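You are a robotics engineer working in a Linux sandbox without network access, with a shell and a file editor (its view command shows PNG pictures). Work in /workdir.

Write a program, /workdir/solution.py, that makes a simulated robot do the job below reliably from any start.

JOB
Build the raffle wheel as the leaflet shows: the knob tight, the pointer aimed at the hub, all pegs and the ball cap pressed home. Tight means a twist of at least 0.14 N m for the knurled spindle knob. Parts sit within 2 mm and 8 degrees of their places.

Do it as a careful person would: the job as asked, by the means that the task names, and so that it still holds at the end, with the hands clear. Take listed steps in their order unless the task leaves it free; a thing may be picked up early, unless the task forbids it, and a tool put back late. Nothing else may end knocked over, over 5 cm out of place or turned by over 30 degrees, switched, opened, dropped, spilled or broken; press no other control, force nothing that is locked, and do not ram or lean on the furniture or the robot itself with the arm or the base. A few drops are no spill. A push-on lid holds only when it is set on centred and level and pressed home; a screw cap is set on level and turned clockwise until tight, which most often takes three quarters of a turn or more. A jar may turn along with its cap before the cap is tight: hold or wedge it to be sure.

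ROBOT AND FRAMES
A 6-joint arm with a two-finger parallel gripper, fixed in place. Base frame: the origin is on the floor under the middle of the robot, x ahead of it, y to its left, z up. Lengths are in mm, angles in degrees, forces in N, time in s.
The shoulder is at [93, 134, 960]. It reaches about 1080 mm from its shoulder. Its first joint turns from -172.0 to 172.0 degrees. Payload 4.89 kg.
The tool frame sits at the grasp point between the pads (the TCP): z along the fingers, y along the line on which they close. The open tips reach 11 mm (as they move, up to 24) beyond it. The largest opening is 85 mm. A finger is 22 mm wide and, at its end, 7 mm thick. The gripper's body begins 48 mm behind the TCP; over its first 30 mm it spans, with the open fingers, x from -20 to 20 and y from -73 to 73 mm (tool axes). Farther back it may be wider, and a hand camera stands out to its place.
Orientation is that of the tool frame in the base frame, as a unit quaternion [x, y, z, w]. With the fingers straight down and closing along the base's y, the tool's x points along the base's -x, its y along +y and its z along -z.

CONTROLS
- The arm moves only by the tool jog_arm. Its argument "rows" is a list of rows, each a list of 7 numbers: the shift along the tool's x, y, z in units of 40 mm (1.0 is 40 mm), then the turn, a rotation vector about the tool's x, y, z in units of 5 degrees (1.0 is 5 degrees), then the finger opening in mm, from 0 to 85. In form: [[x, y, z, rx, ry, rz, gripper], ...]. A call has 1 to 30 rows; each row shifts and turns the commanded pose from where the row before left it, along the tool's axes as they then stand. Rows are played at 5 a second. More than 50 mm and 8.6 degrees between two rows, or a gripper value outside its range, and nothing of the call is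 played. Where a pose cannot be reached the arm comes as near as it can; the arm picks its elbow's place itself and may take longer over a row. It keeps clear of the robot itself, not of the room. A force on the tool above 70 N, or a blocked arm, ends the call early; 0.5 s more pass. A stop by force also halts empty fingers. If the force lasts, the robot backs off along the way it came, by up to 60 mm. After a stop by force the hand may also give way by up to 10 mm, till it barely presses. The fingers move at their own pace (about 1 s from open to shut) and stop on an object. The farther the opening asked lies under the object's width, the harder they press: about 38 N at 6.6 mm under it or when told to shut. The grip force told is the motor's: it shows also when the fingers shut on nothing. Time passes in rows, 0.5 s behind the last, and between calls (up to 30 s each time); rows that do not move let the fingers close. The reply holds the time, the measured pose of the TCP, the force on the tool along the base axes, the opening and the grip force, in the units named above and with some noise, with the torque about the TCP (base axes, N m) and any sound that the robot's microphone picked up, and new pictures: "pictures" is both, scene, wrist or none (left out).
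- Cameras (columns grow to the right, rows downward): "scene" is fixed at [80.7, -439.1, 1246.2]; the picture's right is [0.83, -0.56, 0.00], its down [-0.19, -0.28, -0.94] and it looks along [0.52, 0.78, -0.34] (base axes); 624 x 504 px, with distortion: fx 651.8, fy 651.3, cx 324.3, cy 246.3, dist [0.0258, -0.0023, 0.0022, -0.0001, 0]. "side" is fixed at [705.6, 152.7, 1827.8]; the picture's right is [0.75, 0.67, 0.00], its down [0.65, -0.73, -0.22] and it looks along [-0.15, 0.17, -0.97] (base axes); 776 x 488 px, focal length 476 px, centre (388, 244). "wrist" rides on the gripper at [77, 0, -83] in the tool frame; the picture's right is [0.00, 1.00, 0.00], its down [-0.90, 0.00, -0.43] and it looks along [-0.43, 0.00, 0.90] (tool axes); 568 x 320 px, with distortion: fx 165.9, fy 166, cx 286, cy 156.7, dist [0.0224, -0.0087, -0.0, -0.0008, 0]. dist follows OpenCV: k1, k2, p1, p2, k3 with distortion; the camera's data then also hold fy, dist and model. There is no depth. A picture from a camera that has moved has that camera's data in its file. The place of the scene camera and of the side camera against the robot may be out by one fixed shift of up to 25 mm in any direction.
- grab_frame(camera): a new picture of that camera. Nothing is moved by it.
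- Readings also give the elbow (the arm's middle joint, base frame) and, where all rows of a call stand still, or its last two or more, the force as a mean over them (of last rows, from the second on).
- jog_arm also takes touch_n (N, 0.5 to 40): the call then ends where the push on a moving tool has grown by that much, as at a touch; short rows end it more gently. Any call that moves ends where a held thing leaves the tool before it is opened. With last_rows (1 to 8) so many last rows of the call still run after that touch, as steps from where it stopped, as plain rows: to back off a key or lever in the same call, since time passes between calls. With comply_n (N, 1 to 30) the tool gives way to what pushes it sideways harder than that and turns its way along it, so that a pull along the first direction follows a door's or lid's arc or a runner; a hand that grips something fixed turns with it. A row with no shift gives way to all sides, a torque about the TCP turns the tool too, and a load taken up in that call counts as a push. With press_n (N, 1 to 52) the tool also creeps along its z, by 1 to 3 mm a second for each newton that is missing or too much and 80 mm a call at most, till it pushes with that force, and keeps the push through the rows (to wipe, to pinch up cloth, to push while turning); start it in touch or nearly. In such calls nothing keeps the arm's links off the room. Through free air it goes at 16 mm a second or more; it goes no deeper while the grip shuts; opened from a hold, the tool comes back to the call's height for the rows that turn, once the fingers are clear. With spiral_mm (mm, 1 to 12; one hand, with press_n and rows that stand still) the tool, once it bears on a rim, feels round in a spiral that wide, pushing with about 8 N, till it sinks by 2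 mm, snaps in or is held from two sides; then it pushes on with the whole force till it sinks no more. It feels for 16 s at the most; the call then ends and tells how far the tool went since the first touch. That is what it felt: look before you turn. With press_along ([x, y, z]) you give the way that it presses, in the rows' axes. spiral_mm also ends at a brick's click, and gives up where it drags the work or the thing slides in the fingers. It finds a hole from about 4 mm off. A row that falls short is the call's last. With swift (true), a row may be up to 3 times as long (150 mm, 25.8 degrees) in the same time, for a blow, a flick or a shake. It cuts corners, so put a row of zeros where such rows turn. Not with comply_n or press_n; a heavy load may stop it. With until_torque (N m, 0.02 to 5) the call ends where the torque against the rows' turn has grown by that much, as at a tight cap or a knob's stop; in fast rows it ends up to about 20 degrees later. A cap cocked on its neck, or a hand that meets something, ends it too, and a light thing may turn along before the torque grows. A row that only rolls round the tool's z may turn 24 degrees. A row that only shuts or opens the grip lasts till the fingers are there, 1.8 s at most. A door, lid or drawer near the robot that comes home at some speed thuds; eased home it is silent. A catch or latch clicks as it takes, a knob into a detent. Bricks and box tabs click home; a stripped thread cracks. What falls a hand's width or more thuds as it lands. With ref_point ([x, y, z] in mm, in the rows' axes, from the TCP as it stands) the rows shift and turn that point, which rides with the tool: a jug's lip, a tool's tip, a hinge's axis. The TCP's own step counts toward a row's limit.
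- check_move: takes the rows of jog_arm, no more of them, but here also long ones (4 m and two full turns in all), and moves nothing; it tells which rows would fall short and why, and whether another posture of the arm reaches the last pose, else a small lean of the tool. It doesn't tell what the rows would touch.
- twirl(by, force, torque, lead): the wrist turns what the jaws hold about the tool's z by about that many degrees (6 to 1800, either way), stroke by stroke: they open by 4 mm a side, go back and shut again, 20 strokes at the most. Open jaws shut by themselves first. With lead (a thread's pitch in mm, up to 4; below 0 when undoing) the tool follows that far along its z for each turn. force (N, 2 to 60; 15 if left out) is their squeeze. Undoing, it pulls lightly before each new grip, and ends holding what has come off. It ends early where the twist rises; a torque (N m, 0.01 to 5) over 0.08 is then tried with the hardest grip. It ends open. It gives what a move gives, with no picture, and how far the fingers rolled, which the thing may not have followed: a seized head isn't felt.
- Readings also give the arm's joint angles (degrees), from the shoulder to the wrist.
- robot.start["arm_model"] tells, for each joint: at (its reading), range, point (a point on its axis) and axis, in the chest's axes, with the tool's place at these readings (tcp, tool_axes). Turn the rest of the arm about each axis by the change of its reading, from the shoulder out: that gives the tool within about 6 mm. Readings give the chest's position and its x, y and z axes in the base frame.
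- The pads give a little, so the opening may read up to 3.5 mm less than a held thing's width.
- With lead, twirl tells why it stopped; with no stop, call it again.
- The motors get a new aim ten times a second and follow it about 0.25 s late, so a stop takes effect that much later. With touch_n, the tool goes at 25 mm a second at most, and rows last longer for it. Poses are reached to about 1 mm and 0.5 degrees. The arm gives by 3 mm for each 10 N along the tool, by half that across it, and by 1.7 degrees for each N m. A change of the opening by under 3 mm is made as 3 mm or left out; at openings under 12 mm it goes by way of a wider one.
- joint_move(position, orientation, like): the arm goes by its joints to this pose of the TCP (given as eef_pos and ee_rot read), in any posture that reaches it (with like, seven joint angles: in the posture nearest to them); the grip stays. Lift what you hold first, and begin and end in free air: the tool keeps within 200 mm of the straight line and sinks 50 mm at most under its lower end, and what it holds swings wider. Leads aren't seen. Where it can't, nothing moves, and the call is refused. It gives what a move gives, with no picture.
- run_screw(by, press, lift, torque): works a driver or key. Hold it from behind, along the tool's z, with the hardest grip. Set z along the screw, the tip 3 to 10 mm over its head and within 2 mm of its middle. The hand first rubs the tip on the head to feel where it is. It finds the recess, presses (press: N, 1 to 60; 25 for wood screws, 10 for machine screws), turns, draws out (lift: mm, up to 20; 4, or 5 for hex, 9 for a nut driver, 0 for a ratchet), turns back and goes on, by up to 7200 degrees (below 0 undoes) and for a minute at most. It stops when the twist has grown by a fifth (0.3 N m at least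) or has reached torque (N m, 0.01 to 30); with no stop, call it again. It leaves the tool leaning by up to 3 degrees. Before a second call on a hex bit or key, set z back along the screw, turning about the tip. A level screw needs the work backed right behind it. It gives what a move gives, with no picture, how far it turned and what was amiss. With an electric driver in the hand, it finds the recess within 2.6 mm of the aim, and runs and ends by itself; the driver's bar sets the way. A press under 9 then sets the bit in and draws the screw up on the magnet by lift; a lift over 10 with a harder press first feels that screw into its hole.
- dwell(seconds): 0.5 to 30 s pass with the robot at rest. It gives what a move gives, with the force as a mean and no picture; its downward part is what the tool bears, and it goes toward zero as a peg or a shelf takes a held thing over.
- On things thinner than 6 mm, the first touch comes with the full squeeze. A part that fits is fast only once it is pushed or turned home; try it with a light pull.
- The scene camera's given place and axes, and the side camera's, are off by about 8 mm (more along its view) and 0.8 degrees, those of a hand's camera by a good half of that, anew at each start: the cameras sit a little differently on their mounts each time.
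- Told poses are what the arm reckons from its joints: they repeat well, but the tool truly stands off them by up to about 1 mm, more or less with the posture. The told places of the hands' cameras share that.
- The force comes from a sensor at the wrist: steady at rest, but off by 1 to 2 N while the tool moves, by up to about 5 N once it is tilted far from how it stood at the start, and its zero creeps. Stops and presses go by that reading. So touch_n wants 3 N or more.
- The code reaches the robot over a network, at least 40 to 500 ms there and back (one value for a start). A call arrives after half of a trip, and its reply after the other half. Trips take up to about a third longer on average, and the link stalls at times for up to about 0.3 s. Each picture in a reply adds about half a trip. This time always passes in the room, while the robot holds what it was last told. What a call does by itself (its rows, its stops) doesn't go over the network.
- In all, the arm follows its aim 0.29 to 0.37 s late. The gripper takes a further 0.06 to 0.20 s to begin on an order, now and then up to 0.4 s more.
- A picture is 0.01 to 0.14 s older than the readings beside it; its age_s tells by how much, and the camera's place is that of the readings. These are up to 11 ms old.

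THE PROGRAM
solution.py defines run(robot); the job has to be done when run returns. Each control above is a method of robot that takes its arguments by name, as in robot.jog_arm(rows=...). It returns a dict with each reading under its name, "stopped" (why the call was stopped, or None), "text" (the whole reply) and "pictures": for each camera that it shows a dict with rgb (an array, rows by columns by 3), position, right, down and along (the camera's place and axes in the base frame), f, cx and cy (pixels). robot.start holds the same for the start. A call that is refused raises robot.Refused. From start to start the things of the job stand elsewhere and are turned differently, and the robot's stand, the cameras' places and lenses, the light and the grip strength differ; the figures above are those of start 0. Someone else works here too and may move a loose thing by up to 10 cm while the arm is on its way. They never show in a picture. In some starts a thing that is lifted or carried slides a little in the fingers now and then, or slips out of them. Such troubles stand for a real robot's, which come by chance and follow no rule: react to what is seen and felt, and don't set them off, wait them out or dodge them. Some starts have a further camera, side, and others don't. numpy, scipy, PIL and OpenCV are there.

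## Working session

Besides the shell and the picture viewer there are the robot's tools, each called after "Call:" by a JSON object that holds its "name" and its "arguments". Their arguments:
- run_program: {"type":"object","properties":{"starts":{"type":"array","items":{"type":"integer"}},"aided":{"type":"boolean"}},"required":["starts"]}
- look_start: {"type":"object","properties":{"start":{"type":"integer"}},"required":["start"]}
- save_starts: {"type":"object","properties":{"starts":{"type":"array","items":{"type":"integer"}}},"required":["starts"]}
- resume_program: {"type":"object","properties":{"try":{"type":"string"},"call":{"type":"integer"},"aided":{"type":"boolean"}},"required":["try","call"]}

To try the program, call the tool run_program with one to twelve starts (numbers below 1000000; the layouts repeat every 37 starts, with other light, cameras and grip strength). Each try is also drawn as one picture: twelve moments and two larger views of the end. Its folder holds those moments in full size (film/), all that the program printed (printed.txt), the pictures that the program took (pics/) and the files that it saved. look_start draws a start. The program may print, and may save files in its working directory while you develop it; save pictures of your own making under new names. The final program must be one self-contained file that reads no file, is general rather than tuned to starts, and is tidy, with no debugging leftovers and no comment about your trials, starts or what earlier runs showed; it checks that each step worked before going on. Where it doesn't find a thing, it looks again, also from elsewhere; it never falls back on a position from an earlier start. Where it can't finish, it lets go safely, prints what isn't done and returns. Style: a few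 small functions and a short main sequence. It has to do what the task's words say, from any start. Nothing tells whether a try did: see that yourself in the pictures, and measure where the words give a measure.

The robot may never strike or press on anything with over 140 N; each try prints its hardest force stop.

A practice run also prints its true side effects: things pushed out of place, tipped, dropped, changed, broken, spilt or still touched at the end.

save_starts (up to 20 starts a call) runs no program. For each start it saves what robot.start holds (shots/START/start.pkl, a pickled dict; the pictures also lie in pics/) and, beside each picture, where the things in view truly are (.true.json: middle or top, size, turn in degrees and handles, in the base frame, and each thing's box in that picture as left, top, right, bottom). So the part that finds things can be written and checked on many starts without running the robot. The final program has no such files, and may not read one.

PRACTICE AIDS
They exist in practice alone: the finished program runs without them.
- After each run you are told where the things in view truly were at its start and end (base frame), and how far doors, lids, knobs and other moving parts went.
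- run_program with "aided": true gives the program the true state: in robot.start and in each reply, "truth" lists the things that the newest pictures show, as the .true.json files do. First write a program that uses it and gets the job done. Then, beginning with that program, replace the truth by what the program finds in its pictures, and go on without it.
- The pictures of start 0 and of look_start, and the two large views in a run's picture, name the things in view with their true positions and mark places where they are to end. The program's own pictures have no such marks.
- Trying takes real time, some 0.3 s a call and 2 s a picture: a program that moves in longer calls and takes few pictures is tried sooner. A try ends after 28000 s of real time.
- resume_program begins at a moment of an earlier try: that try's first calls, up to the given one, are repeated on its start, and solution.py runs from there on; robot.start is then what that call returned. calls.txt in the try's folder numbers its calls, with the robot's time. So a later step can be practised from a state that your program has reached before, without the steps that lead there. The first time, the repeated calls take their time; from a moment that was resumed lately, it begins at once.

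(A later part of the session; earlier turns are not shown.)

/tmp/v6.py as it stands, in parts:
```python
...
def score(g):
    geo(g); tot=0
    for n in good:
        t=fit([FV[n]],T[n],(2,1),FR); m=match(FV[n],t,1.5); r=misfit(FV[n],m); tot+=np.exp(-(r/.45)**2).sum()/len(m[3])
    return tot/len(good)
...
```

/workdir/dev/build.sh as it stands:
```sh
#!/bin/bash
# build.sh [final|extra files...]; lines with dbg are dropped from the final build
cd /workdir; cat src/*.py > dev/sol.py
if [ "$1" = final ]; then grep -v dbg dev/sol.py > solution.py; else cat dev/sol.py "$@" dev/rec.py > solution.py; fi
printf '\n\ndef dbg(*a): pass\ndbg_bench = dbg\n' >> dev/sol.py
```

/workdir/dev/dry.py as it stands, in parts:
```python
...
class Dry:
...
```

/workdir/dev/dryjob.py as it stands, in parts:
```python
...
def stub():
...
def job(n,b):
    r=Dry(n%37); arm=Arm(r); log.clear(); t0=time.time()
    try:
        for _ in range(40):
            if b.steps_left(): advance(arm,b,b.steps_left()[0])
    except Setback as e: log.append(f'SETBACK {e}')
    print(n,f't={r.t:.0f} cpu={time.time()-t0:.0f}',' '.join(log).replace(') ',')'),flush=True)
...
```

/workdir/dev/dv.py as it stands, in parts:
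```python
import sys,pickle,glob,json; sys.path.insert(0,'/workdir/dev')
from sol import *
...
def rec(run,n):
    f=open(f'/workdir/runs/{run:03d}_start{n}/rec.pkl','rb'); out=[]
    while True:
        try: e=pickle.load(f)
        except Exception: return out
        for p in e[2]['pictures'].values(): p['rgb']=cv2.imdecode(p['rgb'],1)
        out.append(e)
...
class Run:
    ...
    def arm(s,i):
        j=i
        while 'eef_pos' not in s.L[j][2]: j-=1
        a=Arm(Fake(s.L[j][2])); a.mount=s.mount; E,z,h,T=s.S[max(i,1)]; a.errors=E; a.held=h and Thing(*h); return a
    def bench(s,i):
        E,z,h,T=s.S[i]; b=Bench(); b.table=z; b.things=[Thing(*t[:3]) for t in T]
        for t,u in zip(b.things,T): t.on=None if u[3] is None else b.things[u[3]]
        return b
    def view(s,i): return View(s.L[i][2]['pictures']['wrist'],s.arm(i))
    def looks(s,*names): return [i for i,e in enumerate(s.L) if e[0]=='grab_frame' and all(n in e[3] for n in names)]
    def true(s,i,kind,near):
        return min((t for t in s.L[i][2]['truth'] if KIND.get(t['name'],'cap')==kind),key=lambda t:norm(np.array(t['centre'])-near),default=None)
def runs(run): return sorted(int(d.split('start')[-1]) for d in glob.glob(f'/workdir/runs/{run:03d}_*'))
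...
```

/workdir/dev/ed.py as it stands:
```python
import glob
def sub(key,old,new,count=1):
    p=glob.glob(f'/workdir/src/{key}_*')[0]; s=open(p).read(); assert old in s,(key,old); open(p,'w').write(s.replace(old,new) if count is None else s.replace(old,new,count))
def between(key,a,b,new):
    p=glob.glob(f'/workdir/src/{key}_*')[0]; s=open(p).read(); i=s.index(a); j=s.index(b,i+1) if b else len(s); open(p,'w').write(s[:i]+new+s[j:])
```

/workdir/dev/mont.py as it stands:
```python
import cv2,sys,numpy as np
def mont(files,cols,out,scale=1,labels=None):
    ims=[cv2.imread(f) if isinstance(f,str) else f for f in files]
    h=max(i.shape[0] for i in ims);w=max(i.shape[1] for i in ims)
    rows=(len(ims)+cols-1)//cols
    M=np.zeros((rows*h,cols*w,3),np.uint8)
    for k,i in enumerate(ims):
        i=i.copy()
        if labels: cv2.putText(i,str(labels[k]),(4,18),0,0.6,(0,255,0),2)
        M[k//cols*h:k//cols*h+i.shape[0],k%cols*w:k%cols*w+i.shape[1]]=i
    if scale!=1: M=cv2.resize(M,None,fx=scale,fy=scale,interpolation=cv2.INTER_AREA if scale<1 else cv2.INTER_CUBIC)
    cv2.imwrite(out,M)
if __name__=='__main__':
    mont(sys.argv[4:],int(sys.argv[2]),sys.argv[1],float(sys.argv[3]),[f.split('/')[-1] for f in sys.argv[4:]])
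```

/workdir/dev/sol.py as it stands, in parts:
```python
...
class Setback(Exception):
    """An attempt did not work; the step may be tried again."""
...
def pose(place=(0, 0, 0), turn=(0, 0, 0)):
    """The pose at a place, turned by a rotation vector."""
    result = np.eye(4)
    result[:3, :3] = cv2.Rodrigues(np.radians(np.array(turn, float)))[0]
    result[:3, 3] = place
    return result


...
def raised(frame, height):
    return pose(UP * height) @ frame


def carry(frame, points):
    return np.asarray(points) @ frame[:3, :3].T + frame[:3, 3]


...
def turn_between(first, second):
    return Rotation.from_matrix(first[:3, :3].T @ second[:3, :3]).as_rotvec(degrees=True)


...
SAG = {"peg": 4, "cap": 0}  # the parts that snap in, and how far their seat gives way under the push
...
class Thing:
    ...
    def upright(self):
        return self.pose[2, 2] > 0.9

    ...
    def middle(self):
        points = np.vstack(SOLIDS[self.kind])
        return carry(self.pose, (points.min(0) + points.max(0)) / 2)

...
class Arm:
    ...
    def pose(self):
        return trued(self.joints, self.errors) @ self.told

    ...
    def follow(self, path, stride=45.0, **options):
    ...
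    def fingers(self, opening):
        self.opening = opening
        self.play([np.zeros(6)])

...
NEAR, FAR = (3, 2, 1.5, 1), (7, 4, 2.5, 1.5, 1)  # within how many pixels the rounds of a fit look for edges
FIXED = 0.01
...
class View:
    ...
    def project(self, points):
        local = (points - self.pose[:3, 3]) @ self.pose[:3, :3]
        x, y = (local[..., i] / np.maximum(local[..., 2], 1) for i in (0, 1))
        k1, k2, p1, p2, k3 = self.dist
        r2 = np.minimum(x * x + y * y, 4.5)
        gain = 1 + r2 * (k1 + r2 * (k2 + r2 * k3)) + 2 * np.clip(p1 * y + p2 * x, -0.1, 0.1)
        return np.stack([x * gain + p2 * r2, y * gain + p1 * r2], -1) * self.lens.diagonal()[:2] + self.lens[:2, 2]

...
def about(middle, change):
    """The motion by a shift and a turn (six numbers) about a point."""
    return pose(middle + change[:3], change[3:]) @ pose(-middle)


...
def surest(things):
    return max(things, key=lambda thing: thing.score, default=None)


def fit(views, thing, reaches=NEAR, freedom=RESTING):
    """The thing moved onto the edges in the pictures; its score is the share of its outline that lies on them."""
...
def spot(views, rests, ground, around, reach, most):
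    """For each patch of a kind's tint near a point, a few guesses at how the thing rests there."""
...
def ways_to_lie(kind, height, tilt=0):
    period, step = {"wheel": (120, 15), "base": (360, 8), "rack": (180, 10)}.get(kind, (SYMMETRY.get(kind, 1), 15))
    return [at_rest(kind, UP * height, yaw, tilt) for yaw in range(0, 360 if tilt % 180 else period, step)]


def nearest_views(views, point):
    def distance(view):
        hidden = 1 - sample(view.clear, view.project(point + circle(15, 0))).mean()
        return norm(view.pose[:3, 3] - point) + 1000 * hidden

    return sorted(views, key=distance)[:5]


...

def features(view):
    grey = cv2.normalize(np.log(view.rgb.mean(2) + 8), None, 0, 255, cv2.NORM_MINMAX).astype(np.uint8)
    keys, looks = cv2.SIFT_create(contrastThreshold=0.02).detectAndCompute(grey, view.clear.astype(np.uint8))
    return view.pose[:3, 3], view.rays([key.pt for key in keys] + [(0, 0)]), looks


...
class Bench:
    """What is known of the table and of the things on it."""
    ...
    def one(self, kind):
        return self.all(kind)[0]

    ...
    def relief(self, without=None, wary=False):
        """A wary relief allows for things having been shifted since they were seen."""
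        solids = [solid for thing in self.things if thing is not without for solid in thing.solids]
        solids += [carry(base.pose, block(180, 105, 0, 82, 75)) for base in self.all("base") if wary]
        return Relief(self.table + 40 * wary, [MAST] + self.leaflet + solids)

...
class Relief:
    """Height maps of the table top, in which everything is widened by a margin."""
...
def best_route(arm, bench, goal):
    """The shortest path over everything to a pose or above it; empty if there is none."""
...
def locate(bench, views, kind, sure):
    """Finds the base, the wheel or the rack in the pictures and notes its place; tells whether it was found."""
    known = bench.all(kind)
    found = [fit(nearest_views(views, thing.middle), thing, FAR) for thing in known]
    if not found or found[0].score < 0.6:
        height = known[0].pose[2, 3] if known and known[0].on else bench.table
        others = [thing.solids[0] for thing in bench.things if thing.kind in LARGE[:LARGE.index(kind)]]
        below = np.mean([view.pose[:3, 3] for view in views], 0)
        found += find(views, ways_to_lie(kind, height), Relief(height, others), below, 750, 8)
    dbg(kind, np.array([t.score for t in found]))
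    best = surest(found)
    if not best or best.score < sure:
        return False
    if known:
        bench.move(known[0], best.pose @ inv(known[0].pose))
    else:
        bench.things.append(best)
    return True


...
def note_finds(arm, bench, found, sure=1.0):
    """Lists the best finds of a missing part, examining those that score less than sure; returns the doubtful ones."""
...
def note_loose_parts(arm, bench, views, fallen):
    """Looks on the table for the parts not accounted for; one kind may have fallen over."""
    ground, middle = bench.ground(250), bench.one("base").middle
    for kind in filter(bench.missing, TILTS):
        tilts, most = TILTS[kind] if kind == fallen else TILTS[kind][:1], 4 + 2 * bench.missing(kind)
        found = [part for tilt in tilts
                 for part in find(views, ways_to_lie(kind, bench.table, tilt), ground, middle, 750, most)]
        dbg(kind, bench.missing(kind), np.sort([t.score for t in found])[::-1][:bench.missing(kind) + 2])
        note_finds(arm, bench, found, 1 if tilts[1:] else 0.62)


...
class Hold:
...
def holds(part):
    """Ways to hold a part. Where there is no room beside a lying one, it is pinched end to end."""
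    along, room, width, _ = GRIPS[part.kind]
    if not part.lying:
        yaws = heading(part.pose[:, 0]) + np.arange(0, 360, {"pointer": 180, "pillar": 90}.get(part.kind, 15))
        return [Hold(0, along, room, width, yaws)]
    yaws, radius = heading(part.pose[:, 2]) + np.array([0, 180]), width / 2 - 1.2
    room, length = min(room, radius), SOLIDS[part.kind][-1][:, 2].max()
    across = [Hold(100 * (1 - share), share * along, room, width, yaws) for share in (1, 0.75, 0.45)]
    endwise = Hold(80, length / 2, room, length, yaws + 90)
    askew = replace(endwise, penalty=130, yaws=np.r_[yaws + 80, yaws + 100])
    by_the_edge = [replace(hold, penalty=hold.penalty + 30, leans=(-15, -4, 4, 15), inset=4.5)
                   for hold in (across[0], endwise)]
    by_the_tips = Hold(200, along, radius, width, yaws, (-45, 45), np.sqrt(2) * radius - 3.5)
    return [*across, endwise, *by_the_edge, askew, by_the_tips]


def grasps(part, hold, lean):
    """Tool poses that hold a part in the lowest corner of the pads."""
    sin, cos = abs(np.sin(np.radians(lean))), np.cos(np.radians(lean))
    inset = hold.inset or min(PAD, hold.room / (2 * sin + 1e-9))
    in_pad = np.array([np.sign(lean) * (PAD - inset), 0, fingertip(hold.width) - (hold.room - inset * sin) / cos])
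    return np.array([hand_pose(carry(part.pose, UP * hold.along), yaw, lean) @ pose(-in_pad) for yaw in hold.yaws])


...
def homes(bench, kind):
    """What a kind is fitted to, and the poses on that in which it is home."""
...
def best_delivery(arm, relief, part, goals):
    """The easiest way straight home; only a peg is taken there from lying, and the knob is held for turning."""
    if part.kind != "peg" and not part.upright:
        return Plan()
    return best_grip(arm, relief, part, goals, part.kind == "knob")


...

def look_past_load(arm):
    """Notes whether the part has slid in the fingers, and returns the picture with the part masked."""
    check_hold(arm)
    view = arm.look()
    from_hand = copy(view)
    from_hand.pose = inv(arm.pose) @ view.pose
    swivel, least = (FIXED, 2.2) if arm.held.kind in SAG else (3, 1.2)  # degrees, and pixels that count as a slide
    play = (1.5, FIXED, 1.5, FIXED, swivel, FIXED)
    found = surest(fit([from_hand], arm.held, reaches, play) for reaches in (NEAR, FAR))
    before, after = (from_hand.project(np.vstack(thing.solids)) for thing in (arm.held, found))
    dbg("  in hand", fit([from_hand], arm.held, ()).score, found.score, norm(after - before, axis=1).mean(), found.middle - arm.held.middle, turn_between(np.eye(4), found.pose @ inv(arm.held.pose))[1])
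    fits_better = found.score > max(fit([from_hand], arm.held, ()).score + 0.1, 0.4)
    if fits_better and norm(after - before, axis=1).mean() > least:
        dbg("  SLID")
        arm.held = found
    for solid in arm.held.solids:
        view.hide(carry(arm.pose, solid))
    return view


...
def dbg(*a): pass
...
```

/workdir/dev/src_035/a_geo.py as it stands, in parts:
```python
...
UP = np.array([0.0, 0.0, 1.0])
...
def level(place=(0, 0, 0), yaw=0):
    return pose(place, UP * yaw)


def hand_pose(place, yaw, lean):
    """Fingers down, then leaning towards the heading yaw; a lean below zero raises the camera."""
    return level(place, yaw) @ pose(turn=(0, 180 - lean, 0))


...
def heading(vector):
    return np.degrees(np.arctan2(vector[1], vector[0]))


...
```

```bash
cd /workdir; cat dev/slides.py | head -20; ls runs/03[3-5]*/rec.pkl | wc -l; cat > /tmp/ms.py <<'E'
import sys,time; sys.path.insert(0,'/workdir/dev')
from dv import *
import os
def go(run,n):
    R=Run(run,n); cnt=0
    for i in R.looks('look_past_load'):
        a=R.arm(i); 
        if not a.held: continue
        v=R.view(i); h=a.held; fh=copy(v); fh.pose=inv(a.pose)@v.pose
        swivel,least=(FIXED,2.2) if h.kind in SAG else (3,1.2); play=(1.5,FIXED,1.5,FIXED,swivel,FIXED)
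        s0=fit([fh],h,()).score
        old=surest(fit([fh],h,r,play) for r in (NEAR,FAR))
        down=-a.pose[2,:3]*(1,0,1)
        new=[fit([fh],replace(h,pose=pose(down*d)@h.pose),FAR,play) for d in (5,10,15)]
        mid=carry(a.pose,h.middle); t=R.true(i,h.kind,mid)
        tz=None if t is None or norm(np.array(t['centre'])-mid)>25 else round(t['centre'][2]-mid[2],1)
        b=surest(new); dz=lambda f:round(float((a.pose[:3,:3]@(f.middle-h.middle))[2]),1); cnt+=1
        if (tz is not None and abs(tz)>2.5) or (b.score>max(s0+.1,.4) and b.score>old.score and abs(dz(b)-dz(old))>1.5):
            print(run,n,i,h.kind,'true',tz,'s0 %.2f'%s0,'old %.2f'%old.score,dz(old),'new %.2f'%b.score,dz(b),flush=True)
    print(run,n,'views',cnt,flush=True)
for run in (35,34,33):
  for n in runs(run)[int(sys.argv[1])::2]:
    if os.path.exists(f'/workdir/runs/{run:03d}_start{n}/rec.pkl'): go(run,n)
E
(OMP_NUM_THREADS=1 timeout 560 python /tmp/ms.py 0 > /tmp/ms0.txt 2>&1 & OMP_NUM_THREADS=1 timeout 560 python /tmp/ms.py 1 > /tmp/ms1.txt 2>&1; wait); cat /tmp/ms0.txt /tmp/ms1.txt | cut -c1-150 | head -120
```

```text
"slides.py RUN... : true motion of the held part in the tool frame during free moves"
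import sys; sys.path.insert(0,'/workdir/dev')
from dv import *
import dv
def lite(run,n):
    f=open(f'/workdir/runs/{run:03d}_start{n}/rec.pkl','rb'); out=[]
    while True:
        try: out.append(pickle.load(f))
        except Exception: return out
if __name__=='__main__':
  for run in map(int,sys.argv[1:]):
    for n in runs(run):
        L=lite(run,n); S={}; f=open(f'/workdir/runs/{run:03d}_start{n}/state.pkl','rb')
        while True:
            try: e=pickle.load(f); S[e[0]]=e[3]
            except Exception: break
        last=None; picks=0
        for i,e in enumerate(L):
            if 'eef_pos' not in e[2]: continue
            h=S.get(i); r=e[2]; picks+='take_hold' in e[3] and 'fingers' in e[3]
12
35 321 112 collar true -0.4 s0 0.74 old 0.83 -0.8 new 0.85 -3.1
35 321 114 collar true 0.3 s0 0.61 old 0.87 -1.5 new 0.93 -3.7
35 321 126 collar true 0.7 s0 0.64 old 0.84 -1.4 new 0.90 -3.6
35 321 129 collar true 0.7 s0 0.71 old 0.75 -0.6 new 0.82 -3.2
35 321 167 washer true 1.2 s0 0.55 old 0.68 -0.5 new 0.75 -3.4
35 321 169 washer true 0.9 s0 0.62 old 0.67 -0.6 new 0.73 -3.5
35 321 188 knob true 0.9 s0 0.62 old 0.76 -0.3 new 0.79 -2.6
35 321 190 knob true 0.3 s0 0.65 old 0.71 -0.3 new 0.76 -2.5
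35 321 412 peg true None s0 0.30 old 0.40 -0.1 new 0.45 -4.8
35 321 414 peg true None s0 0.23 old 0.39 -0.0 new 0.40 -4.8
35 321 490 peg true -0.5 s0 0.26 old 0.31 -0.1 new 0.47 -9.9
35 321 518 peg true None s0 0.25 old 0.25 -0.0 new 0.49 -14.7
35 321 520 peg true None s0 0.16 old 0.44 -0.1 new 0.45 -4.9
35 321 536 peg true None s0 0.08 old 0.41 -0.1 new 0.41 -4.9
35 321 552 peg true None s0 0.07 old 0.42 -0.1 new 0.45 -4.9
35 321 579 peg true -0.8 s0 0.21 old 0.40 -0.0 new 0.45 -4.9
35 321 595 peg true -0.5 s0 0.33 old 0.32 -0.0 new 0.49 -14.6
35 321 600 peg true -0.6 s0 0.37 old 0.35 -0.0 new 0.47 -14.6
35 321 654 peg true None s0 0.18 old 0.31 -0.2 new 0.52 -15.0
35 321 656 peg true None s0 0.25 old 0.43 -0.0 new 0.51 -10.0
35 321 659 peg true None s0 0.07 old 0.49 -0.1 new 0.52 -4.9
35 321 683 peg true -0.6 s0 0.20 old 0.36 -0.2 new 0.55 -10.0
35 321 685 peg true -0.8 s0 0.24 old 0.46 -0.3 new 0.53 -9.8
35 321 688 peg true 0.1 s0 0.33 old 0.38 -0.2 new 0.54 -9.9
35 321 743 peg true -0.3 s0 0.07 old 0.37 -0.2 new 0.46 -10.0
35 321 805 peg true 0.1 s0 0.06 old 0.41 -0.2 new 0.44 -5.1
35 321 899 peg true 2.2 s0 0.27 old 0.31 -0.2 new 0.48 -14.3
35 321 928 pillar true 0.8 s0 0.65 old 0.78 -1.2 new 0.85 -2.7
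35 321 971 pillar true 0.6 s0 0.66 old 0.76 -1.0 new 0.82 -2.6
35 321 988 pillar true 0.2 s0 0.63 old 0.75 -1.0 new 0.79 -2.6
35 321 1021 pillar true 0.2 s0 0.67 old 0.77 -0.2 new 0.77 -2.2
35 321 1101 pillar true 0.5 s0 0.53 old 0.87 -0.7 new 0.90 -2.2
35 321 views 162
35 331 87 collar true 0.4 s0 0.60 old 0.75 -1.3 new 0.76 -8.0
35 331 104 wheel true -12.7 s0 0.05 old 0.38 -4.5 new 0.63 -12.1
35 331 106 wheel true -12.7 s0 0.06 old 0.24 -0.8 new 0.63 -12.0
35 331 109 wheel true -12.4 s0 0.05 old 0.21 -2.0 new 0.63 -12.0
35 331 116 wheel true -12.1 s0 0.06 old 0.24 -2.3 new 0.65 -11.9
35 331 views 7
35 333 107 collar true 1.0 s0 0.80 old 0.91 -1.0 new 0.94 -2.9
35 333 109 collar true 0.5 s0 0.63 old 0.89 -1.0 new 0.92 -3.1
35 333 112 collar true 0.3 s0 0.67 old 0.89 -1.0 new 0.93 -2.9
35 333 149 washer true 0.0 s0 0.82 old 0.94 -1.7 new 0.95 -4.4
35 333 170 knob true 0.3 s0 0.62 old 0.80 -0.5 new 0.82 -3.0
35 333 250 knob true 0.1 s0 0.67 old 0.81 -0.5 new 0.84 -2.8
35 333 views 11
35 335 91 collar true -0.2 s0 0.81 old 0.93 -0.5 new 0.93 -2.2
35 335 128 washer true -0.3 s0 0.59 old 0.75 -0.8 new 0.82 -3.3
35 335 130 washer true -0.6 s0 0.55 old 0.72 -0.7 new 0.76 -3.2
35 335 133 washer true -0.3 s0 0.72 old 0.80 -0.9 new 0.83 -3.3
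35 335 149 knob true 0.2 s0 0.67 old 0.79 -0.2 new 0.81 -2.4
35 335 151 knob true 0.4 s0 0.67 old 0.77 -0.0 new 0.77 -2.3
35 335 191 peg true None s0 0.43 old 0.44 0.0 new 0.55 -14.5
35 335 202 peg true None s0 0.41 old 0.39 0.1 new 0.53 -14.5
35 335 237 peg true 1.7 s0 0.41 old 0.50 -0.1 new 0.53 -4.8
35 335 249 peg true 2.4 s0 0.42 old 0.47 -0.2 new 0.59 -14.7
35 335 264 peg true 2.5 s0 0.42 old 0.48 -0.1 new 0.53 -14.6
35 335 279 peg true 2.5 s0 0.39 old 0.49 -0.1 new 0.53 -14.7
35 335 281 peg true 2.2 s0 0.46 old 0.52 -0.1 new 0.56 -14.6
35 335 284 peg true 2.6 s0 0.42 old 0.53 -0.1 new 0.50 -14.6
35 335 294 peg true 2.4 s0 0.44 old 0.52 -0.1 new 0.58 -14.7
35 335 397 peg true 2.0 s0 0.39 old 0.51 -0.1 new 0.52 -4.7
35 335 400 peg true 2.4 s0 0.38 old 0.28 -0.1 new 0.56 -14.6
35 335 425 peg true 0.4 s0 0.22 old 0.33 -0.3 new 0.42 -9.7
35 335 428 peg true -0.2 s0 0.19 old 0.37 -0.4 new 0.51 -5.1
35 335 439 peg true -0.1 s0 0.22 old 0.43 -0.4 new 0.52 -5.0
35 335 441 peg true -0.5 s0 0.28 old 0.35 -0.3 new 0.42 -14.6
35 335 444 peg true 0.0 s0 0.18 old 0.42 -0.4 new 0.49 -5.1
35 335 512 peg true -0.7 s0 0.26 old 0.36 -0.3 new 0.50 -9.7
35 335 514 peg true -0.7 s0 0.31 old 0.39 -0.4 new 0.52 -5.1
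35 335 543 peg true 0.5 s0 0.21 old 0.41 -0.4 new 0.56 -5.0
35 335 559 peg true -0.3 s0 0.25 old 0.44 -0.4 new 0.56 -5.0
35 335 562 peg true -0.3 s0 0.39 old 0.42 -0.1 new 0.50 -4.7
35 335 618 peg true None s0 0.39 old 0.47 -0.2 new 0.52 -4.7
35 335 633 peg true None s0 0.36 old 0.44 -0.2 new 0.50 -4.8
35 335 648 peg true None s0 0.35 old 0.44 -0.2 new 0.50 -4.7
35 335 651 peg true None s0 0.37 old 0.39 -0.1 new 0.51 -4.8
35 335 663 peg true None s0 0.39 old 0.48 -0.2 new 0.51 -4.7
35 335 689 peg true None s0 0.34 old 0.37 -0.1 new 0.44 -4.9
35 335 views 90
35 337 186 washer true 0.3 s0 0.50 old 0.69 -0.4 new 0.71 -3.2
35 337 188 washer true 0.2 s0 0.45 old 0.73 -0.2 new 0.76 -3.0
35 337 406 peg true 1.4 s0 0.31 old 0.44 -0.0 new 0.49 -9.3
35 337 422 peg true 1.1 s0 0.36 old 0.49 -0.1 new 0.56 -9.3
35 337 450 peg true 0.9 s0 0.23 old 0.35 0.8 new 0.43 -5.6
35 337 453 peg true 0.7 s0 0.25 old 0.37 1.3 new 0.41 -5.2
35 337 463 peg true 0.7 s0 0.25 old 0.34 1.3 new 0.42 -15.3
35 337 465 peg true 0.6 s0 0.33 old 0.44 0.7 new 0.44 -5.1
35 337 468 peg true 0.8 s0 0.16 old 0.28 0.9 new 0.40 -15.2
35 337 493 peg true -5.6 s0 0.22 old 0.30 -0.3 new 0.47 -9.8
35 337 496 peg true -5.2 s0 0.13 old 0.30 -0.2 new 0.46 -14.9
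35 337 661 peg true -0.2 s0 0.37 old 0.42 0.1 new 0.52 -14.6
35 337 788 peg true None s0 0.33 old 0.38 -0.2 new 0.47 -5.0
35 337 793 peg true None s0 0.25 old 0.34 -0.3 new 0.51 -14.8
35 337 803 peg true None s0 0.12 old 0.40 -0.2 new 0.44 -5.0
35 337 805 peg true None s0 0.01 old 0.37 -0.2 new 0.41 -5.0
35 337 808 peg true None s0 0.13 old 0.35 -0.3 new 0.43 -5.1
35 337 832 peg true None s0 0.16 old 0.36 -0.2 new 0.44 -14.9
35 337 834 peg true None s0 0.14 old 0.30 -0.1 new 0.58 -14.9
35 337 837 peg true None s0 0.20 old 0.32 -0.3 new 0.51 -14.9
35 337 847 peg true None s0 0.20 old 0.28 -0.1 new 0.47 -14.9
35 337 849 peg true None s0 0.12 old 0.27 -0.2 new 0.60 -14.8
35 337 852 peg true None s0 0.21 old 0.30 -0.2 new 0.48 -14.9
35 337 921 cap true None s0 0.59 old 0.65 0.7 new 0.69 -14.3
35 337 views 102
35 339 137 washer true 0.9 s0 0.74 old 0.83 -1.2 new 0.91 -3.9
35 339 139 washer true 0.9 s0 0.67 old 0.79 -1.3 new 0.84 -7.0
35 339 142 washer true 1.3 s0 0.75 old 0.86 -1.1 new 0.87 -3.6
35 339 207 knob true 0.2 s0 0.69 old 0.79 -0.4 new 0.80 -2.7
35 339 209 knob true 0.6 s0 0.60 old 0.78 -0.6 new 0.81 -3.0
35 339 362 peg true -0.1 s0 0.31 old 0.35 -0.3 new 0.50 -9.8
35 339 391 peg true -0.2 s0 0.23 old 0.37 -0.3 new 0.47 -5.1
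35 339 407 peg true 0.1 s0 0.23 old 0.39 -0.3 new 0.52 -5.1
35 339 422 peg true -0.3 s0 0.23 old 0.34 -0.3 new 0.53 -5.2
35 339 509 peg true None s0 0.10 old 0.29 -0.2 new 0.41 -14.7
35 339 538 peg true -0.2 s0 0.37 old 0.46 -0.3 new 0.48 -14.7
35 339 585 peg true 0.1 s0 0.40 old 0.46 -0.1 new 0.51 -9.8
35 339 611 peg true -0.3 s0 0.24 old 0.35 -0.2 new 0.47 -14.7
35 339 views 66
35 330 87 collar true -0.7 s0 0.75 old 0.83 -0.8 new 0.86 -2.6
```

```bash
cd /workdir; cat /tmp/ms0.txt /tmp/ms1.txt | awk '$6!="None" && ($6<-2.9 || $6>3.2)' | head -40; echo; cat /tmp/ms0.txt /tmp/ms1.txt | awk '$4!="peg" && $10<0.5 && $3!="views"' | head -20; grep -c SLID runs/035*/dbg.txt | tr '\n' ' '
```

```text
35 321 views 162
35 331 104 wheel true -12.7 s0 0.05 old 0.38 -4.5 new 0.63 -12.1
35 331 106 wheel true -12.7 s0 0.06 old 0.24 -0.8 new 0.63 -12.0
35 331 109 wheel true -12.4 s0 0.05 old 0.21 -2.0 new 0.63 -12.0
35 331 116 wheel true -12.1 s0 0.06 old 0.24 -2.3 new 0.65 -11.9
35 331 views 7
35 333 views 11
35 335 views 90
35 337 493 peg true -5.6 s0 0.22 old 0.30 -0.3 new 0.47 -9.8
35 337 496 peg true -5.2 s0 0.13 old 0.30 -0.2 new 0.46 -14.9
35 337 views 102
35 339 views 66
35 330 654 peg true -3.7 s0 0.07 old 0.37 -3.2 new 0.44 -13.8
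35 330 1314 pillar true -4.4 s0 0.20 old 0.79 -3.8 new 0.87 -5.3
35 330 views 171
35 332 views 84
35 334 360 peg true 3.5 s0 0.22 old 0.43 0.2 new 0.39 -4.6
35 334 401 peg true 8.0 s0 0.17 old 0.31 0.3 new 0.38 -14.1
35 334 404 peg true 7.9 s0 0.31 old 0.35 0.2 new 0.43 -14.2
35 334 538 peg true 3.6 s0 0.22 old 0.34 -0.2 new 0.52 -14.9
35 334 543 peg true 3.3 s0 0.17 old 0.25 -0.1 new 0.51 -14.9
35 334 557 peg true 3.3 s0 0.17 old 0.41 -0.3 new 0.53 -5.2
35 334 573 peg true 3.3 s0 0.22 old 0.26 -0.1 new 0.52 -14.9
35 334 590 peg true 3.6 s0 0.22 old 0.23 -0.2 new 0.52 -14.8
35 334 592 peg true 3.6 s0 0.19 old 0.34 -0.2 new 0.53 -14.9
35 334 607 peg true 3.7 s0 0.22 old 0.26 -0.2 new 0.52 -14.9
35 334 609 peg true 3.3 s0 0.17 old 0.35 -0.2 new 0.54 -14.8
35 334 612 peg true 3.4 s0 0.26 old 0.26 -0.1 new 0.52 -14.9
35 334 626 peg true 3.3 s0 0.20 old 0.32 -0.2 new 0.53 -14.8
35 334 641 peg true 3.3 s0 0.22 old 0.20 -0.2 new 0.52 -14.9
35 334 643 peg true 3.6 s0 0.18 old 0.30 -0.2 new 0.54 -14.9
35 334 660 peg true 3.8 s0 0.16 old 0.43 -0.3 new 0.54 -5.2
35 334 663 peg true 3.6 s0 0.22 old 0.20 -0.2 new 0.52 -14.9
35 334 675 peg true 3.4 s0 0.26 old 0.26 -0.1 new 0.49 -14.9
35 334 677 peg true 3.6 s0 0.17 old 0.38 -0.2 new 0.52 -5.2
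35 334 680 peg true 3.5 s0 0.22 old 0.21 -0.1 new 0.52 -14.9
35 334 694 peg true 3.5 s0 0.20 old 0.34 -0.2 new 0.52 -14.9
35 334 697 peg true 3.5 s0 0.22 old 0.22 -0.2 new 0.52 -14.8
35 334 1418 peg true 6.7 s0 0.18 old 0.24 0.1 new 0.38 -9.5
35 334 1869 peg true -16.1 s0 0.34 old 0.34 -0.0 new 0.39 -4.9

35 331 104 wheel true -12.7 s0 0.05 old 0.38 -4.5 new 0.63 -12.1
35 331 106 wheel true -12.7 s0 0.06 old 0.24 -0.8 new 0.63 -12.0
35 331 109 wheel true -12.4 s0 0.05 old 0.21 -2.0 new 0.63 -12.0
35 331 116 wheel true -12.1 s0 0.06 old 0.24 -2.3 new 0.65 -11.9
runs/035_start321/dbg.txt:0 runs/035_start330/dbg.txt:4 runs/035_start331/dbg.txt:0 runs/035_start332/dbg.txt:0 runs/035_start333/dbg.txt:0 runs/035_start334/dbg.txt:1 runs/035_start335/dbg.txt:0 runs/035_start336/dbg.txt:0 runs/035_start337/dbg.txt:0 runs/035_start338/dbg.txt:0 runs/035_start339/dbg.txt:1 runs/035_start340/dbg.txt:0 
```

```bash
cd /workdir; python - <<'E'
import sys; sys.path.insert(0,'dev')
from ed import *
between('i','    found = surest(fit([from_hand], arm.held, reaches, play)','    for solid in arm.held.solids:','''    score = fit([from_hand], arm.held, ()).score
    drops = (0, 6, 12) if score < 0.35 and arm.held.kind != "peg" else (0,)  # little shows of a held peg
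    starts = [replace(arm.held, pose=pose(-drop * arm.pose[2, :3] * (1, 0, 1)) @ arm.held.pose) for drop in drops]
    found = surest(fit([from_hand], start, reaches, play) for start in starts for reaches in (NEAR, FAR))
    before, after = (from_hand.project(np.vstack(thing.solids)) for thing in (arm.held, found))
    dbg("  in hand", score, found.score, norm(after - before, axis=1).mean(), found.middle - arm.held.middle, turn_between(np.eye(4), found.pose @ inv(arm.held.pose))[1])
    if found.score > max(score + 0.1, 0.4) and norm(after - before, axis=1).mean() > least:
        dbg("  SLID")
        arm.held = found
''')
E
dev/build.sh; cat > /tmp/w.py <<'E'
import sys,time; sys.path.insert(0,'/workdir/dev')
from dv import *
R=Run(35,331)
I=[i for i in R.looks('survey') if i>118]
groups=[I[k:k+11] for k in range(0,len(I),11)]
for g in groups[:4]:
    V=[R.view(i) for i in g]; b=R.bench(g[-1]); below=np.mean([v.pose[:3,3] for v in V],0); t0=time.time()
    for h in (15,30,45,60):
        height=b.table+h
        G=[x for gs in spot(V,ways_to_lie('wheel',height),Relief(height,[]),below,750,2) for x in gs]
        out=[]
        for x in G:
            best=[]
            for yaw,tilt in [(0,0)]+list(product(range(0,360,45),(10,22))):
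                s=replace(x,pose=about(x.middle,np.r_[0,0,0,tilt*np.cos(np.radians(yaw)),tilt*np.sin(np.radians(yaw)),0])@x.pose)
                best.append(fit(nearest_views(V,x.middle),s,(12,*FAR),(20,20,20,10,10,20)))
            f=surest(best); out.append((x.middle.round(),round(float(f.score),2),f.middle.round(),round(float(np.degrees(np.arccos(f.pose[2,2]))))))
        print(h,out,round(time.time()-t0))
E
python /tmp/w.py
```

```text
15 [(array([366., 491., 781.]), 0.17, array([362., 492., 786.]), 9), (array([441., 531., 781.]), 0.32, array([440., 526., 797.]), 21), (array([441., 536., 781.]), 0.87, array([441., 523., 808.]), 23), (array([376., 971., 781.]), 0.16, array([375., 949., 796.]), 20), (array([ 411., 1056.,  781.]), 0.17, array([ 410., 1061.,  779.]), 29), (array([371., 996., 781.]), 0.15, array([371., 977., 787.]), 19)] 17
30 [(array([361., 491., 796.]), 0.18, array([359., 488., 802.]), 21), (array([446., 526., 796.]), 0.88, array([441., 523., 808.]), 23), (array([436., 531., 796.]), 0.88, array([441., 523., 808.]), 23)] 28
45 [(array([361., 486., 811.]), 0.18, array([359., 487., 810.]), 18), (array([451., 521., 811.]), 0.87, array([441., 523., 808.]), 23), (array([436., 526., 811.]), 0.88, array([441., 523., 808.]), 23)] 37
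60 [(array([356., 481., 826.]), 0.18, array([358., 485., 822.]), 16), (array([451., 516., 826.]), 0.37, array([445., 521., 812.]), 22), (array([431., 521., 826.]), 0.88, array([441., 523., 808.]), 23)] 47
15 [(array([515., 472., 781.]), 0.15, array([514., 475., 786.]), 19), (array([440., 527., 781.]), 0.25, array([441., 529., 789.]), 22), (array([440., 532., 781.]), 0.9, array([442., 523., 808.]), 23)] 9
30 [(array([360., 487., 796.]), 0.18, array([359., 489., 804.]), 18), (array([435., 522., 796.]), 0.9, array([441., 523., 808.]), 23), (array([440., 527., 796.]), 0.88, array([442., 523., 808.]), 23)] 19
45 [(array([520., 477., 811.]), 0.17, array([520., 474., 807.]), 23), (array([440., 517., 811.]), 0.88, array([442., 523., 808.]), 23), (array([435., 522., 811.]), 0.88, array([442., 523., 809.]), 23)] 28
60 [(array([515., 472., 826.]), 0.16, array([515., 472., 823.]), 26), (array([445., 517., 826.]), 0.88, array([442., 523., 808.]), 23), (array([435., 517., 826.]), 0.88, array([442., 523., 808.]), 23)] 38
15 [(array([366., 496., 781.]), 0.17, array([361., 495., 778.]), 24), (array([441., 531., 781.]), 0.5, array([442., 525., 803.]), 22), (array([441., 536., 781.]), 0.89, array([442., 523., 808.]), 23)] 10
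30 [(array([361., 491., 796.]), 0.17, array([357., 491., 797.]), 13), (array([441., 526., 796.]), 0.89, array([442., 523., 808.]), 23), (array([436., 531., 796.]), 0.89, array([442., 523., 808.]), 23)] 20
45 [(array([361., 486., 811.]), 0.18, array([359., 487., 809.]), 18), (array([451., 521., 811.]), 0.89, array([442., 523., 808.]), 23), (array([436., 526., 811.]), 0.89, array([442., 523., 808.]), 23)] 29
60 [(array([356., 481., 826.]), 0.18, array([358., 485., 822.]), 17), (array([446., 516., 826.]), 0.89, array([442., 523., 808.]), 23), (array([431., 521., 826.]), 0.89, array([442., 523., 808.]), 23)] 39
15 [(array([368., 488., 781.]), 0.16, array([365., 486., 772.]), 12), (array([438., 528., 781.]), 0.24, array([438., 528., 787.]), 21), (array([443., 533., 781.]), 0.89, array([441., 523., 808.]), 23), (array([373., 968., 781.]), 0.14, array([378., 972., 774.]), 31), (array([308., 913., 781.]), 0.16, array([311., 921., 778.]), 13), (array([368., 998., 781.]), 0.14, array([376., 968., 794.]), 28)] 18
30 [(array([358., 488., 796.]), 0.17, array([358., 489., 803.]), 17), (array([438., 523., 796.]), 0.89, array([441., 523., 808.]), 23), (array([438., 528., 796.]), 0.89, array([441., 523., 808.]), 23)] 28
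45 [(array([508., 463., 811.]), 0.17, array([511., 464., 813.]), 12), (array([443., 518., 811.]), 0.89, array([441., 523., 808.]), 23), (array([438., 523., 811.]), 0.89, array([442., 523., 808.]), 23)] 39
60 [(array([513., 478., 826.]), 0.16, array([515., 476., 825.]), 24), (array([448., 518., 826.]), 0.89, array([441., 523., 808.]), 23), (array([433., 518., 826.]), 0.89, array([441., 523., 808.]), 23)] 50
```

```bash
cd /workdir; python - <<'E'
import sys; sys.path.insert(0,'dev')
from ed import *
sub('b','return self.pose[2, 2] > 0.9','return self.pose[2, 2] > 0.7')
sub('e','def features(view):','''def find_leaning_wheel(views, table, around):
    """Fits of a wheel that may lean on something; their extra freedom is taken off the score."""
    fits, slants = [], [level(yaw=yaw)[:3, 0] * tilt for yaw in range(0, 360, 45) for tilt in (8, 22, 36)]
    for guesses in spot(views, ways_to_lie("wheel", table + 30), Relief(table + 30, []), around, 750, 2):
        for guess, slant in product(guesses, slants):
            start = replace(guess, pose=about(guess.middle, np.r_[0, 0, 0, slant]) @ guess.pose)
            fits.append(fit(nearest_views(views, guess.middle), start, (12, *FAR), (20, 20, 20, 10, 10, 20)))
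    return [replace(wheel, score=wheel.score - 0.05) for wheel in fits]


def features(view):''')
sub('g','''below, 750, 8)
    dbg(kind, np.array([t.score for t in found]))''','''below, 750, 8)
        if kind == "wheel" and bench.vacated:  # it may have slipped from the fingers
            found += find_leaning_wheel(views, bench.table, below)
    dbg(kind, np.sort([t.score for t in found])[::-1][:5])''')
sub('g','note_finds(arm, bench, found, 1 if tilts[1:] else 0.62)','note_finds(arm, bench, found, 1 if tilts[-1] else 0.62)  # from afar, a lying part\'s ends look alike')
sub('h','''    if not part.lying:
        yaws = heading(part.pose[:, 0]) + np.arange(0, 360, {"pointer": 180, "pillar": 90}.get(part.kind, 15))
        return [Hold(0, along, room, width, yaws)]
    yaws, radius = heading(part.pose[:, 2]) + np.array([0, 180]), width / 2 - 1.2
''','''    yaws, radius = heading(part.pose[:, 2]) + np.array([0, 180]), width / 2 - 1.2
    if abs(part.pose[2, 2]) > 0.998:
        yaws = heading(part.pose[:, 0]) + np.arange(0, 360, {"pointer": 180, "pillar": 90}.get(part.kind, 15))
    if not part.lying:
        return [Hold(0, along, room, width, yaws)]
''')
sub('h','''    """Tool poses that hold a part in the lowest corner of the pads."""''','''    """Tool poses that hold a part in the lowest corner of the pads; they share the slant of a leaning part."""''')
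sub('h','''    return np.array([hand_pose(carry(part.pose, UP * hold.along), yaw, lean) @ pose(-in_pad) for yaw in hold.yaws])
''','''    slant = pose(carry(part.pose, UP * hold.along), np.degrees(np.arcsin(np.cross(UP, part.pose[:3, 2] * part.upright))))
    return np.array([slant @ hand_pose(np.zeros(3), yaw, lean) @ pose(-in_pad) for yaw in hold.yaws])
''')
E
grep -n "def hand_pose" -A6 src/a_geo.py; grep -n "def pose" -A8 src/a_geo.py; awk 'length>120 && !/dbg/' src/*.py; cat dev/x30.py; cat dev/build.sh
```

```text
44:def hand_pose(place, yaw, lean):
45-    """Fingers down, then leaning towards the heading yaw; a lean below zero raises the camera."""
46-    return level(place, yaw) @ pose(turn=(0, 180 - lean, 0))
47-
48-
49-def raised(frame, height):
50-    return pose(UP * height) @ frame
32:def pose(place=(0, 0, 0), turn=(0, 0, 0)):
33-    """The pose at a place, turned by a rotation vector."""
34-    result = np.eye(4)
35-    result[:3, :3] = cv2.Rodrigues(np.radians(np.array(turn, float)))[0]
36-    result[:3, 3] = place
37-    return result
38-
39-
40-def level(place=(0, 0, 0), yaw=0):
    slant = pose(carry(part.pose, UP * hold.along), np.degrees(np.arcsin(np.cross(UP, part.pose[:3, 2] * part.upright))))


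SIG = {118: (222.8, 481.2, 996.5), 119: (393.7, 235.3, 999.7), 120: (48.4, 433.7, 1075.4), 121: (545.0, 131.5, 1063.8), 122: (242.3, 485.2, 1035.4), 123: (174.5, 444.8, 1093.5), 124: (327.8, 545.9, 1045.4), 125: (286.5, 510.0, 1011.9), 140: (430.1, 263.8, 1060.3), 141: (170.0, 578.0, 1077.1), 143: (225.2, -387.3, 1015.8), 146: (537.1, 202.5, 1007.4)}
_main = run


def stage(arm, bench, kind, tilt):
    part = bench.one(kind); relief = bench.relief(without=part); plans = []
    for place in [part.middle]:
        for yaw in range(0, 360, 45):
            plans.append(best_grip(arm, relief, part, at_rest(kind, np.r_[place[:2], bench.table], yaw, tilt).pose @ symmetry(kind)))
    plan = cheapest(plans); dbg('STAGE', kind, tilt, plan.cost)
    pick_up(arm, bench, part, plan); put_down(arm, bench, plan.goal)


def run(robot):
    global Arm, Bench, build_in, survey, make_room_for_pointer, tighten, sinks_in, press_home
    n = min(SIG, key=lambda n: norm(np.subtract(SIG[n], robot.start['eef_pos'])))
    if norm(np.subtract(SIG[n], robot.start['eef_pos'])) > 1 or n not in (119, 122, 140, 146): return _main(robot)
    if n != 146:
        _b = build_in
        def build_in(arm, bench, holder, seat):
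            global build_in
            if bench.steps_left().count('peg') != 9: return _b(arm, bench, holder, seat)
            build_in = _b; wheel, base, rack = map(bench.one, ('wheel', 'base', 'rack'))
            home = holder.pose @ seat; out = unit((home[:3, 3] - wheel.middle) * (1, 1, 0))
            place = {119: wheel.middle + out * 42 + UP * 8, 122: carry(base.pose, (135, -60, 45)), 140: carry(rack.pose, (46, 23, 40))}[n]
            tool = pose(place - home[:3, 3]) @ home @ inv(arm.held.pose)
            travel(arm, bench, raised(tool, 30)); lower(arm, tool, 5, 3)
            arm.fingers(25); arm.held = None; raise Setback('STAGED drop')
        return _main(robot)
    arm, bench = Arm(robot), Bench()
    get_bearings(arm, bench, 0); survey(arm, bench, 0)
    stage(arm, bench, 'cap', 84); stage(arm, bench, 'cap', 180)
    left = ['cap']; bench.steps_left = lambda: list(left); _survey = survey
    Arm, Bench, survey, make_room_for_pointer = lambda r: arm, lambda: bench, lambda a, b, k: _survey(a, b, k + 1), lambda *a: None

    def build_in(arm, bench, holder, seat):
        look_past_load(arm); print('DELIVERED', arm.reply['time_s']); left.clear(); free_hand(arm, bench)
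    _main(robot)
#!/bin/bash
# build.sh [final|extra files...]; lines with dbg are dropped from the final build
cd /workdir; cat src/*.py > dev/sol.py
if [ "$1" = final ]; then grep -v dbg dev/sol.py > solution.py; else cat dev/sol.py "$@" dev/rec.py > solution.py; fi
printf '\n\ndef dbg(*a): pass\ndbg_bench = dbg\n' >> dev/sol.py
```

```bash
cd /workdir; python - <<'E'
import sys; sys.path.insert(0,'dev')
from ed import *
sub('h','''    slant = pose(carry(part.pose, UP * hold.along), np.degrees(np.arcsin(np.cross(UP, part.pose[:3, 2] * part.upright))))
    return np.array([slant @ hand_pose(np.zeros(3), yaw, lean) @ pose(-in_pad) for yaw in hold.yaws])
''','''    slant = np.degrees(np.arcsin(np.cross(UP, part.pose[:3, 2]))) * part.upright
    frame = pose(carry(part.pose, UP * hold.along), slant)
    return np.array([frame @ hand_pose(np.zeros(3), yaw, lean) @ pose(-in_pad) for yaw in hold.yaws])
''')
E
cat > dev/x36.py <<'E'


_main, _travel, _steps = run, travel, Bench.steps_left


def run(robot):
    global travel
    rng = np.random.default_rng(int(np.abs(robot.start['eef_pos']).sum() * 10))
    todo = ['wheel'] + [k for k in ('collar', 'washer', 'knob', 'peg', 'peg', 'pillar', 'pointer', 'cap') if rng.random() < 0.5]
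    print('drops', *todo)

    def steps_left(bench):
        left = _steps(bench); n = max(left.count('peg') - 10, 0)
        return [k for i, k in enumerate(left) if k != 'peg' or left[:i].count('peg') < n]
    Bench.steps_left = steps_left

    def travel(arm, bench, goal, settle=0, guarded=False):
        if arm.held and arm.held.kind in todo:
            todo.remove(arm.held.kind); route = best_route(arm, bench, raised(goal, settle))
            arm.follow(route[:max(1, int(np.ceil(len(route) * rng.uniform(0.4 if arm.held.kind == 'wheel' else 0.1, 1))))])
            dbg('STAGED', arm.held.kind, carry(arm.pose, arm.held.middle)); kind = arm.held.kind
            arm.fingers(arm.reply['width'] + 12); arm.held = None
            raise Setback('STAGED ' + kind)
        return _travel(arm, bench, goal, settle, guarded)
    _main(robot)
E
dev/build.sh dev/x36.py; cat > /tmp/w.py <<'E'
import sys,time; sys.path.insert(0,'/workdir/dev')
from dryjob import *
R=Run(35,331)
I=[i for i in R.looks('survey') if i>118]
g=I[:11]; V=[R.view(i) for i in g]; b=R.bench(g[-1]); b0=bench(35,331); b.leaflet=b0.leaflet; b.vacated=[b0.one('wheel').middle]; t0=time.time()
print(locate(b,V,'wheel',0.4),b.one('wheel').middle,b.one('wheel').score,time.time()-t0)
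b.things+=[t for t in b0.things if t.kind not in ('base','collar','wheel','rack')]
print([t.kind for t in b.things])
arm=Arm(Dry(331%37)); part=b.one('wheel'); holder,seats=homes(b,'wheel')
p=best_delivery(arm,b.relief(without=part),part,holder.pose@seats); print(p.cost); print(p.grip); print(part.pose@p.grip)
stub(); job(331,b)
job(335,bench(35,335))
E
python /tmp/w.py
```

```text
True [441.42 523.34 808.3 ] 0.8262401363875616 13.390610456466675
['base', 'rack', 'peg', 'peg', 'peg', 'peg', 'peg', 'peg', 'peg', 'pointer', 'pillar', 'knob', 'washer', 'cap', 'peg', 'peg', 'peg', 'peg', 'peg', 'collar', 'wheel', 'peg', 'peg', 'peg', 'peg', 'peg', 'peg', 'peg', 'pointer', 'pillar', 'knob', 'washer', 'cap', 'peg', 'peg', 'peg', 'peg', 'peg']
41.55176280021753
[[-1.   -0.    0.   -0.  ]
 [-0.    1.   -0.    0.02]
 [-0.   -0.   -1.   36.8 ]
 [ 0.    0.    0.    1.  ]]
[[ -0.1   -0.99  -0.04 442.33]
 [ -0.91   0.11  -0.39 531.5 ]
 [  0.39  -0.    -0.92 827.41]
 [  0.     0.     0.     1.  ]]
331 t=655 cpu=35 (47)whe-23 (89)was0 (209)kno0 (273)pegL-30 (129)pegL30 (433)pegL30 (136)pegL30 (353)pegL-30 (140)pegL30 (inf)S(449)pegL-15 (inf)S(314)pegL-4 (inf)S(inf)(inf)S(inf)(120)pegL30 (inf)S(357)pegL-45 (inf)S(328)pegL0 (131)pegL30 (146)pegL30 (139)pegL45 (323)peg-30 (24)peg-30 (345)pil-0 (219)poi0 (294)cap0
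335 t=609 cpu=30 (9)col-0 (10)whe-0 (6)was0 (7)kno0 (inf)S(151)pegL-30 (120)pegL45 (297)pegL45 (inf)S(289)pegL-15 (199)pegL30 (123)pegL30 (124)pegL45 (22)peg-30 (27)peg-30 (21)peg-30 (22)peg-30 (24)peg-30 (27)peg-30 (31)peg-30 (64)pil0 (40)poi-0 (59)cap-15
```

```bash
cd /workdir
cp -r src dev/src_036
```

```text
(no output)
```

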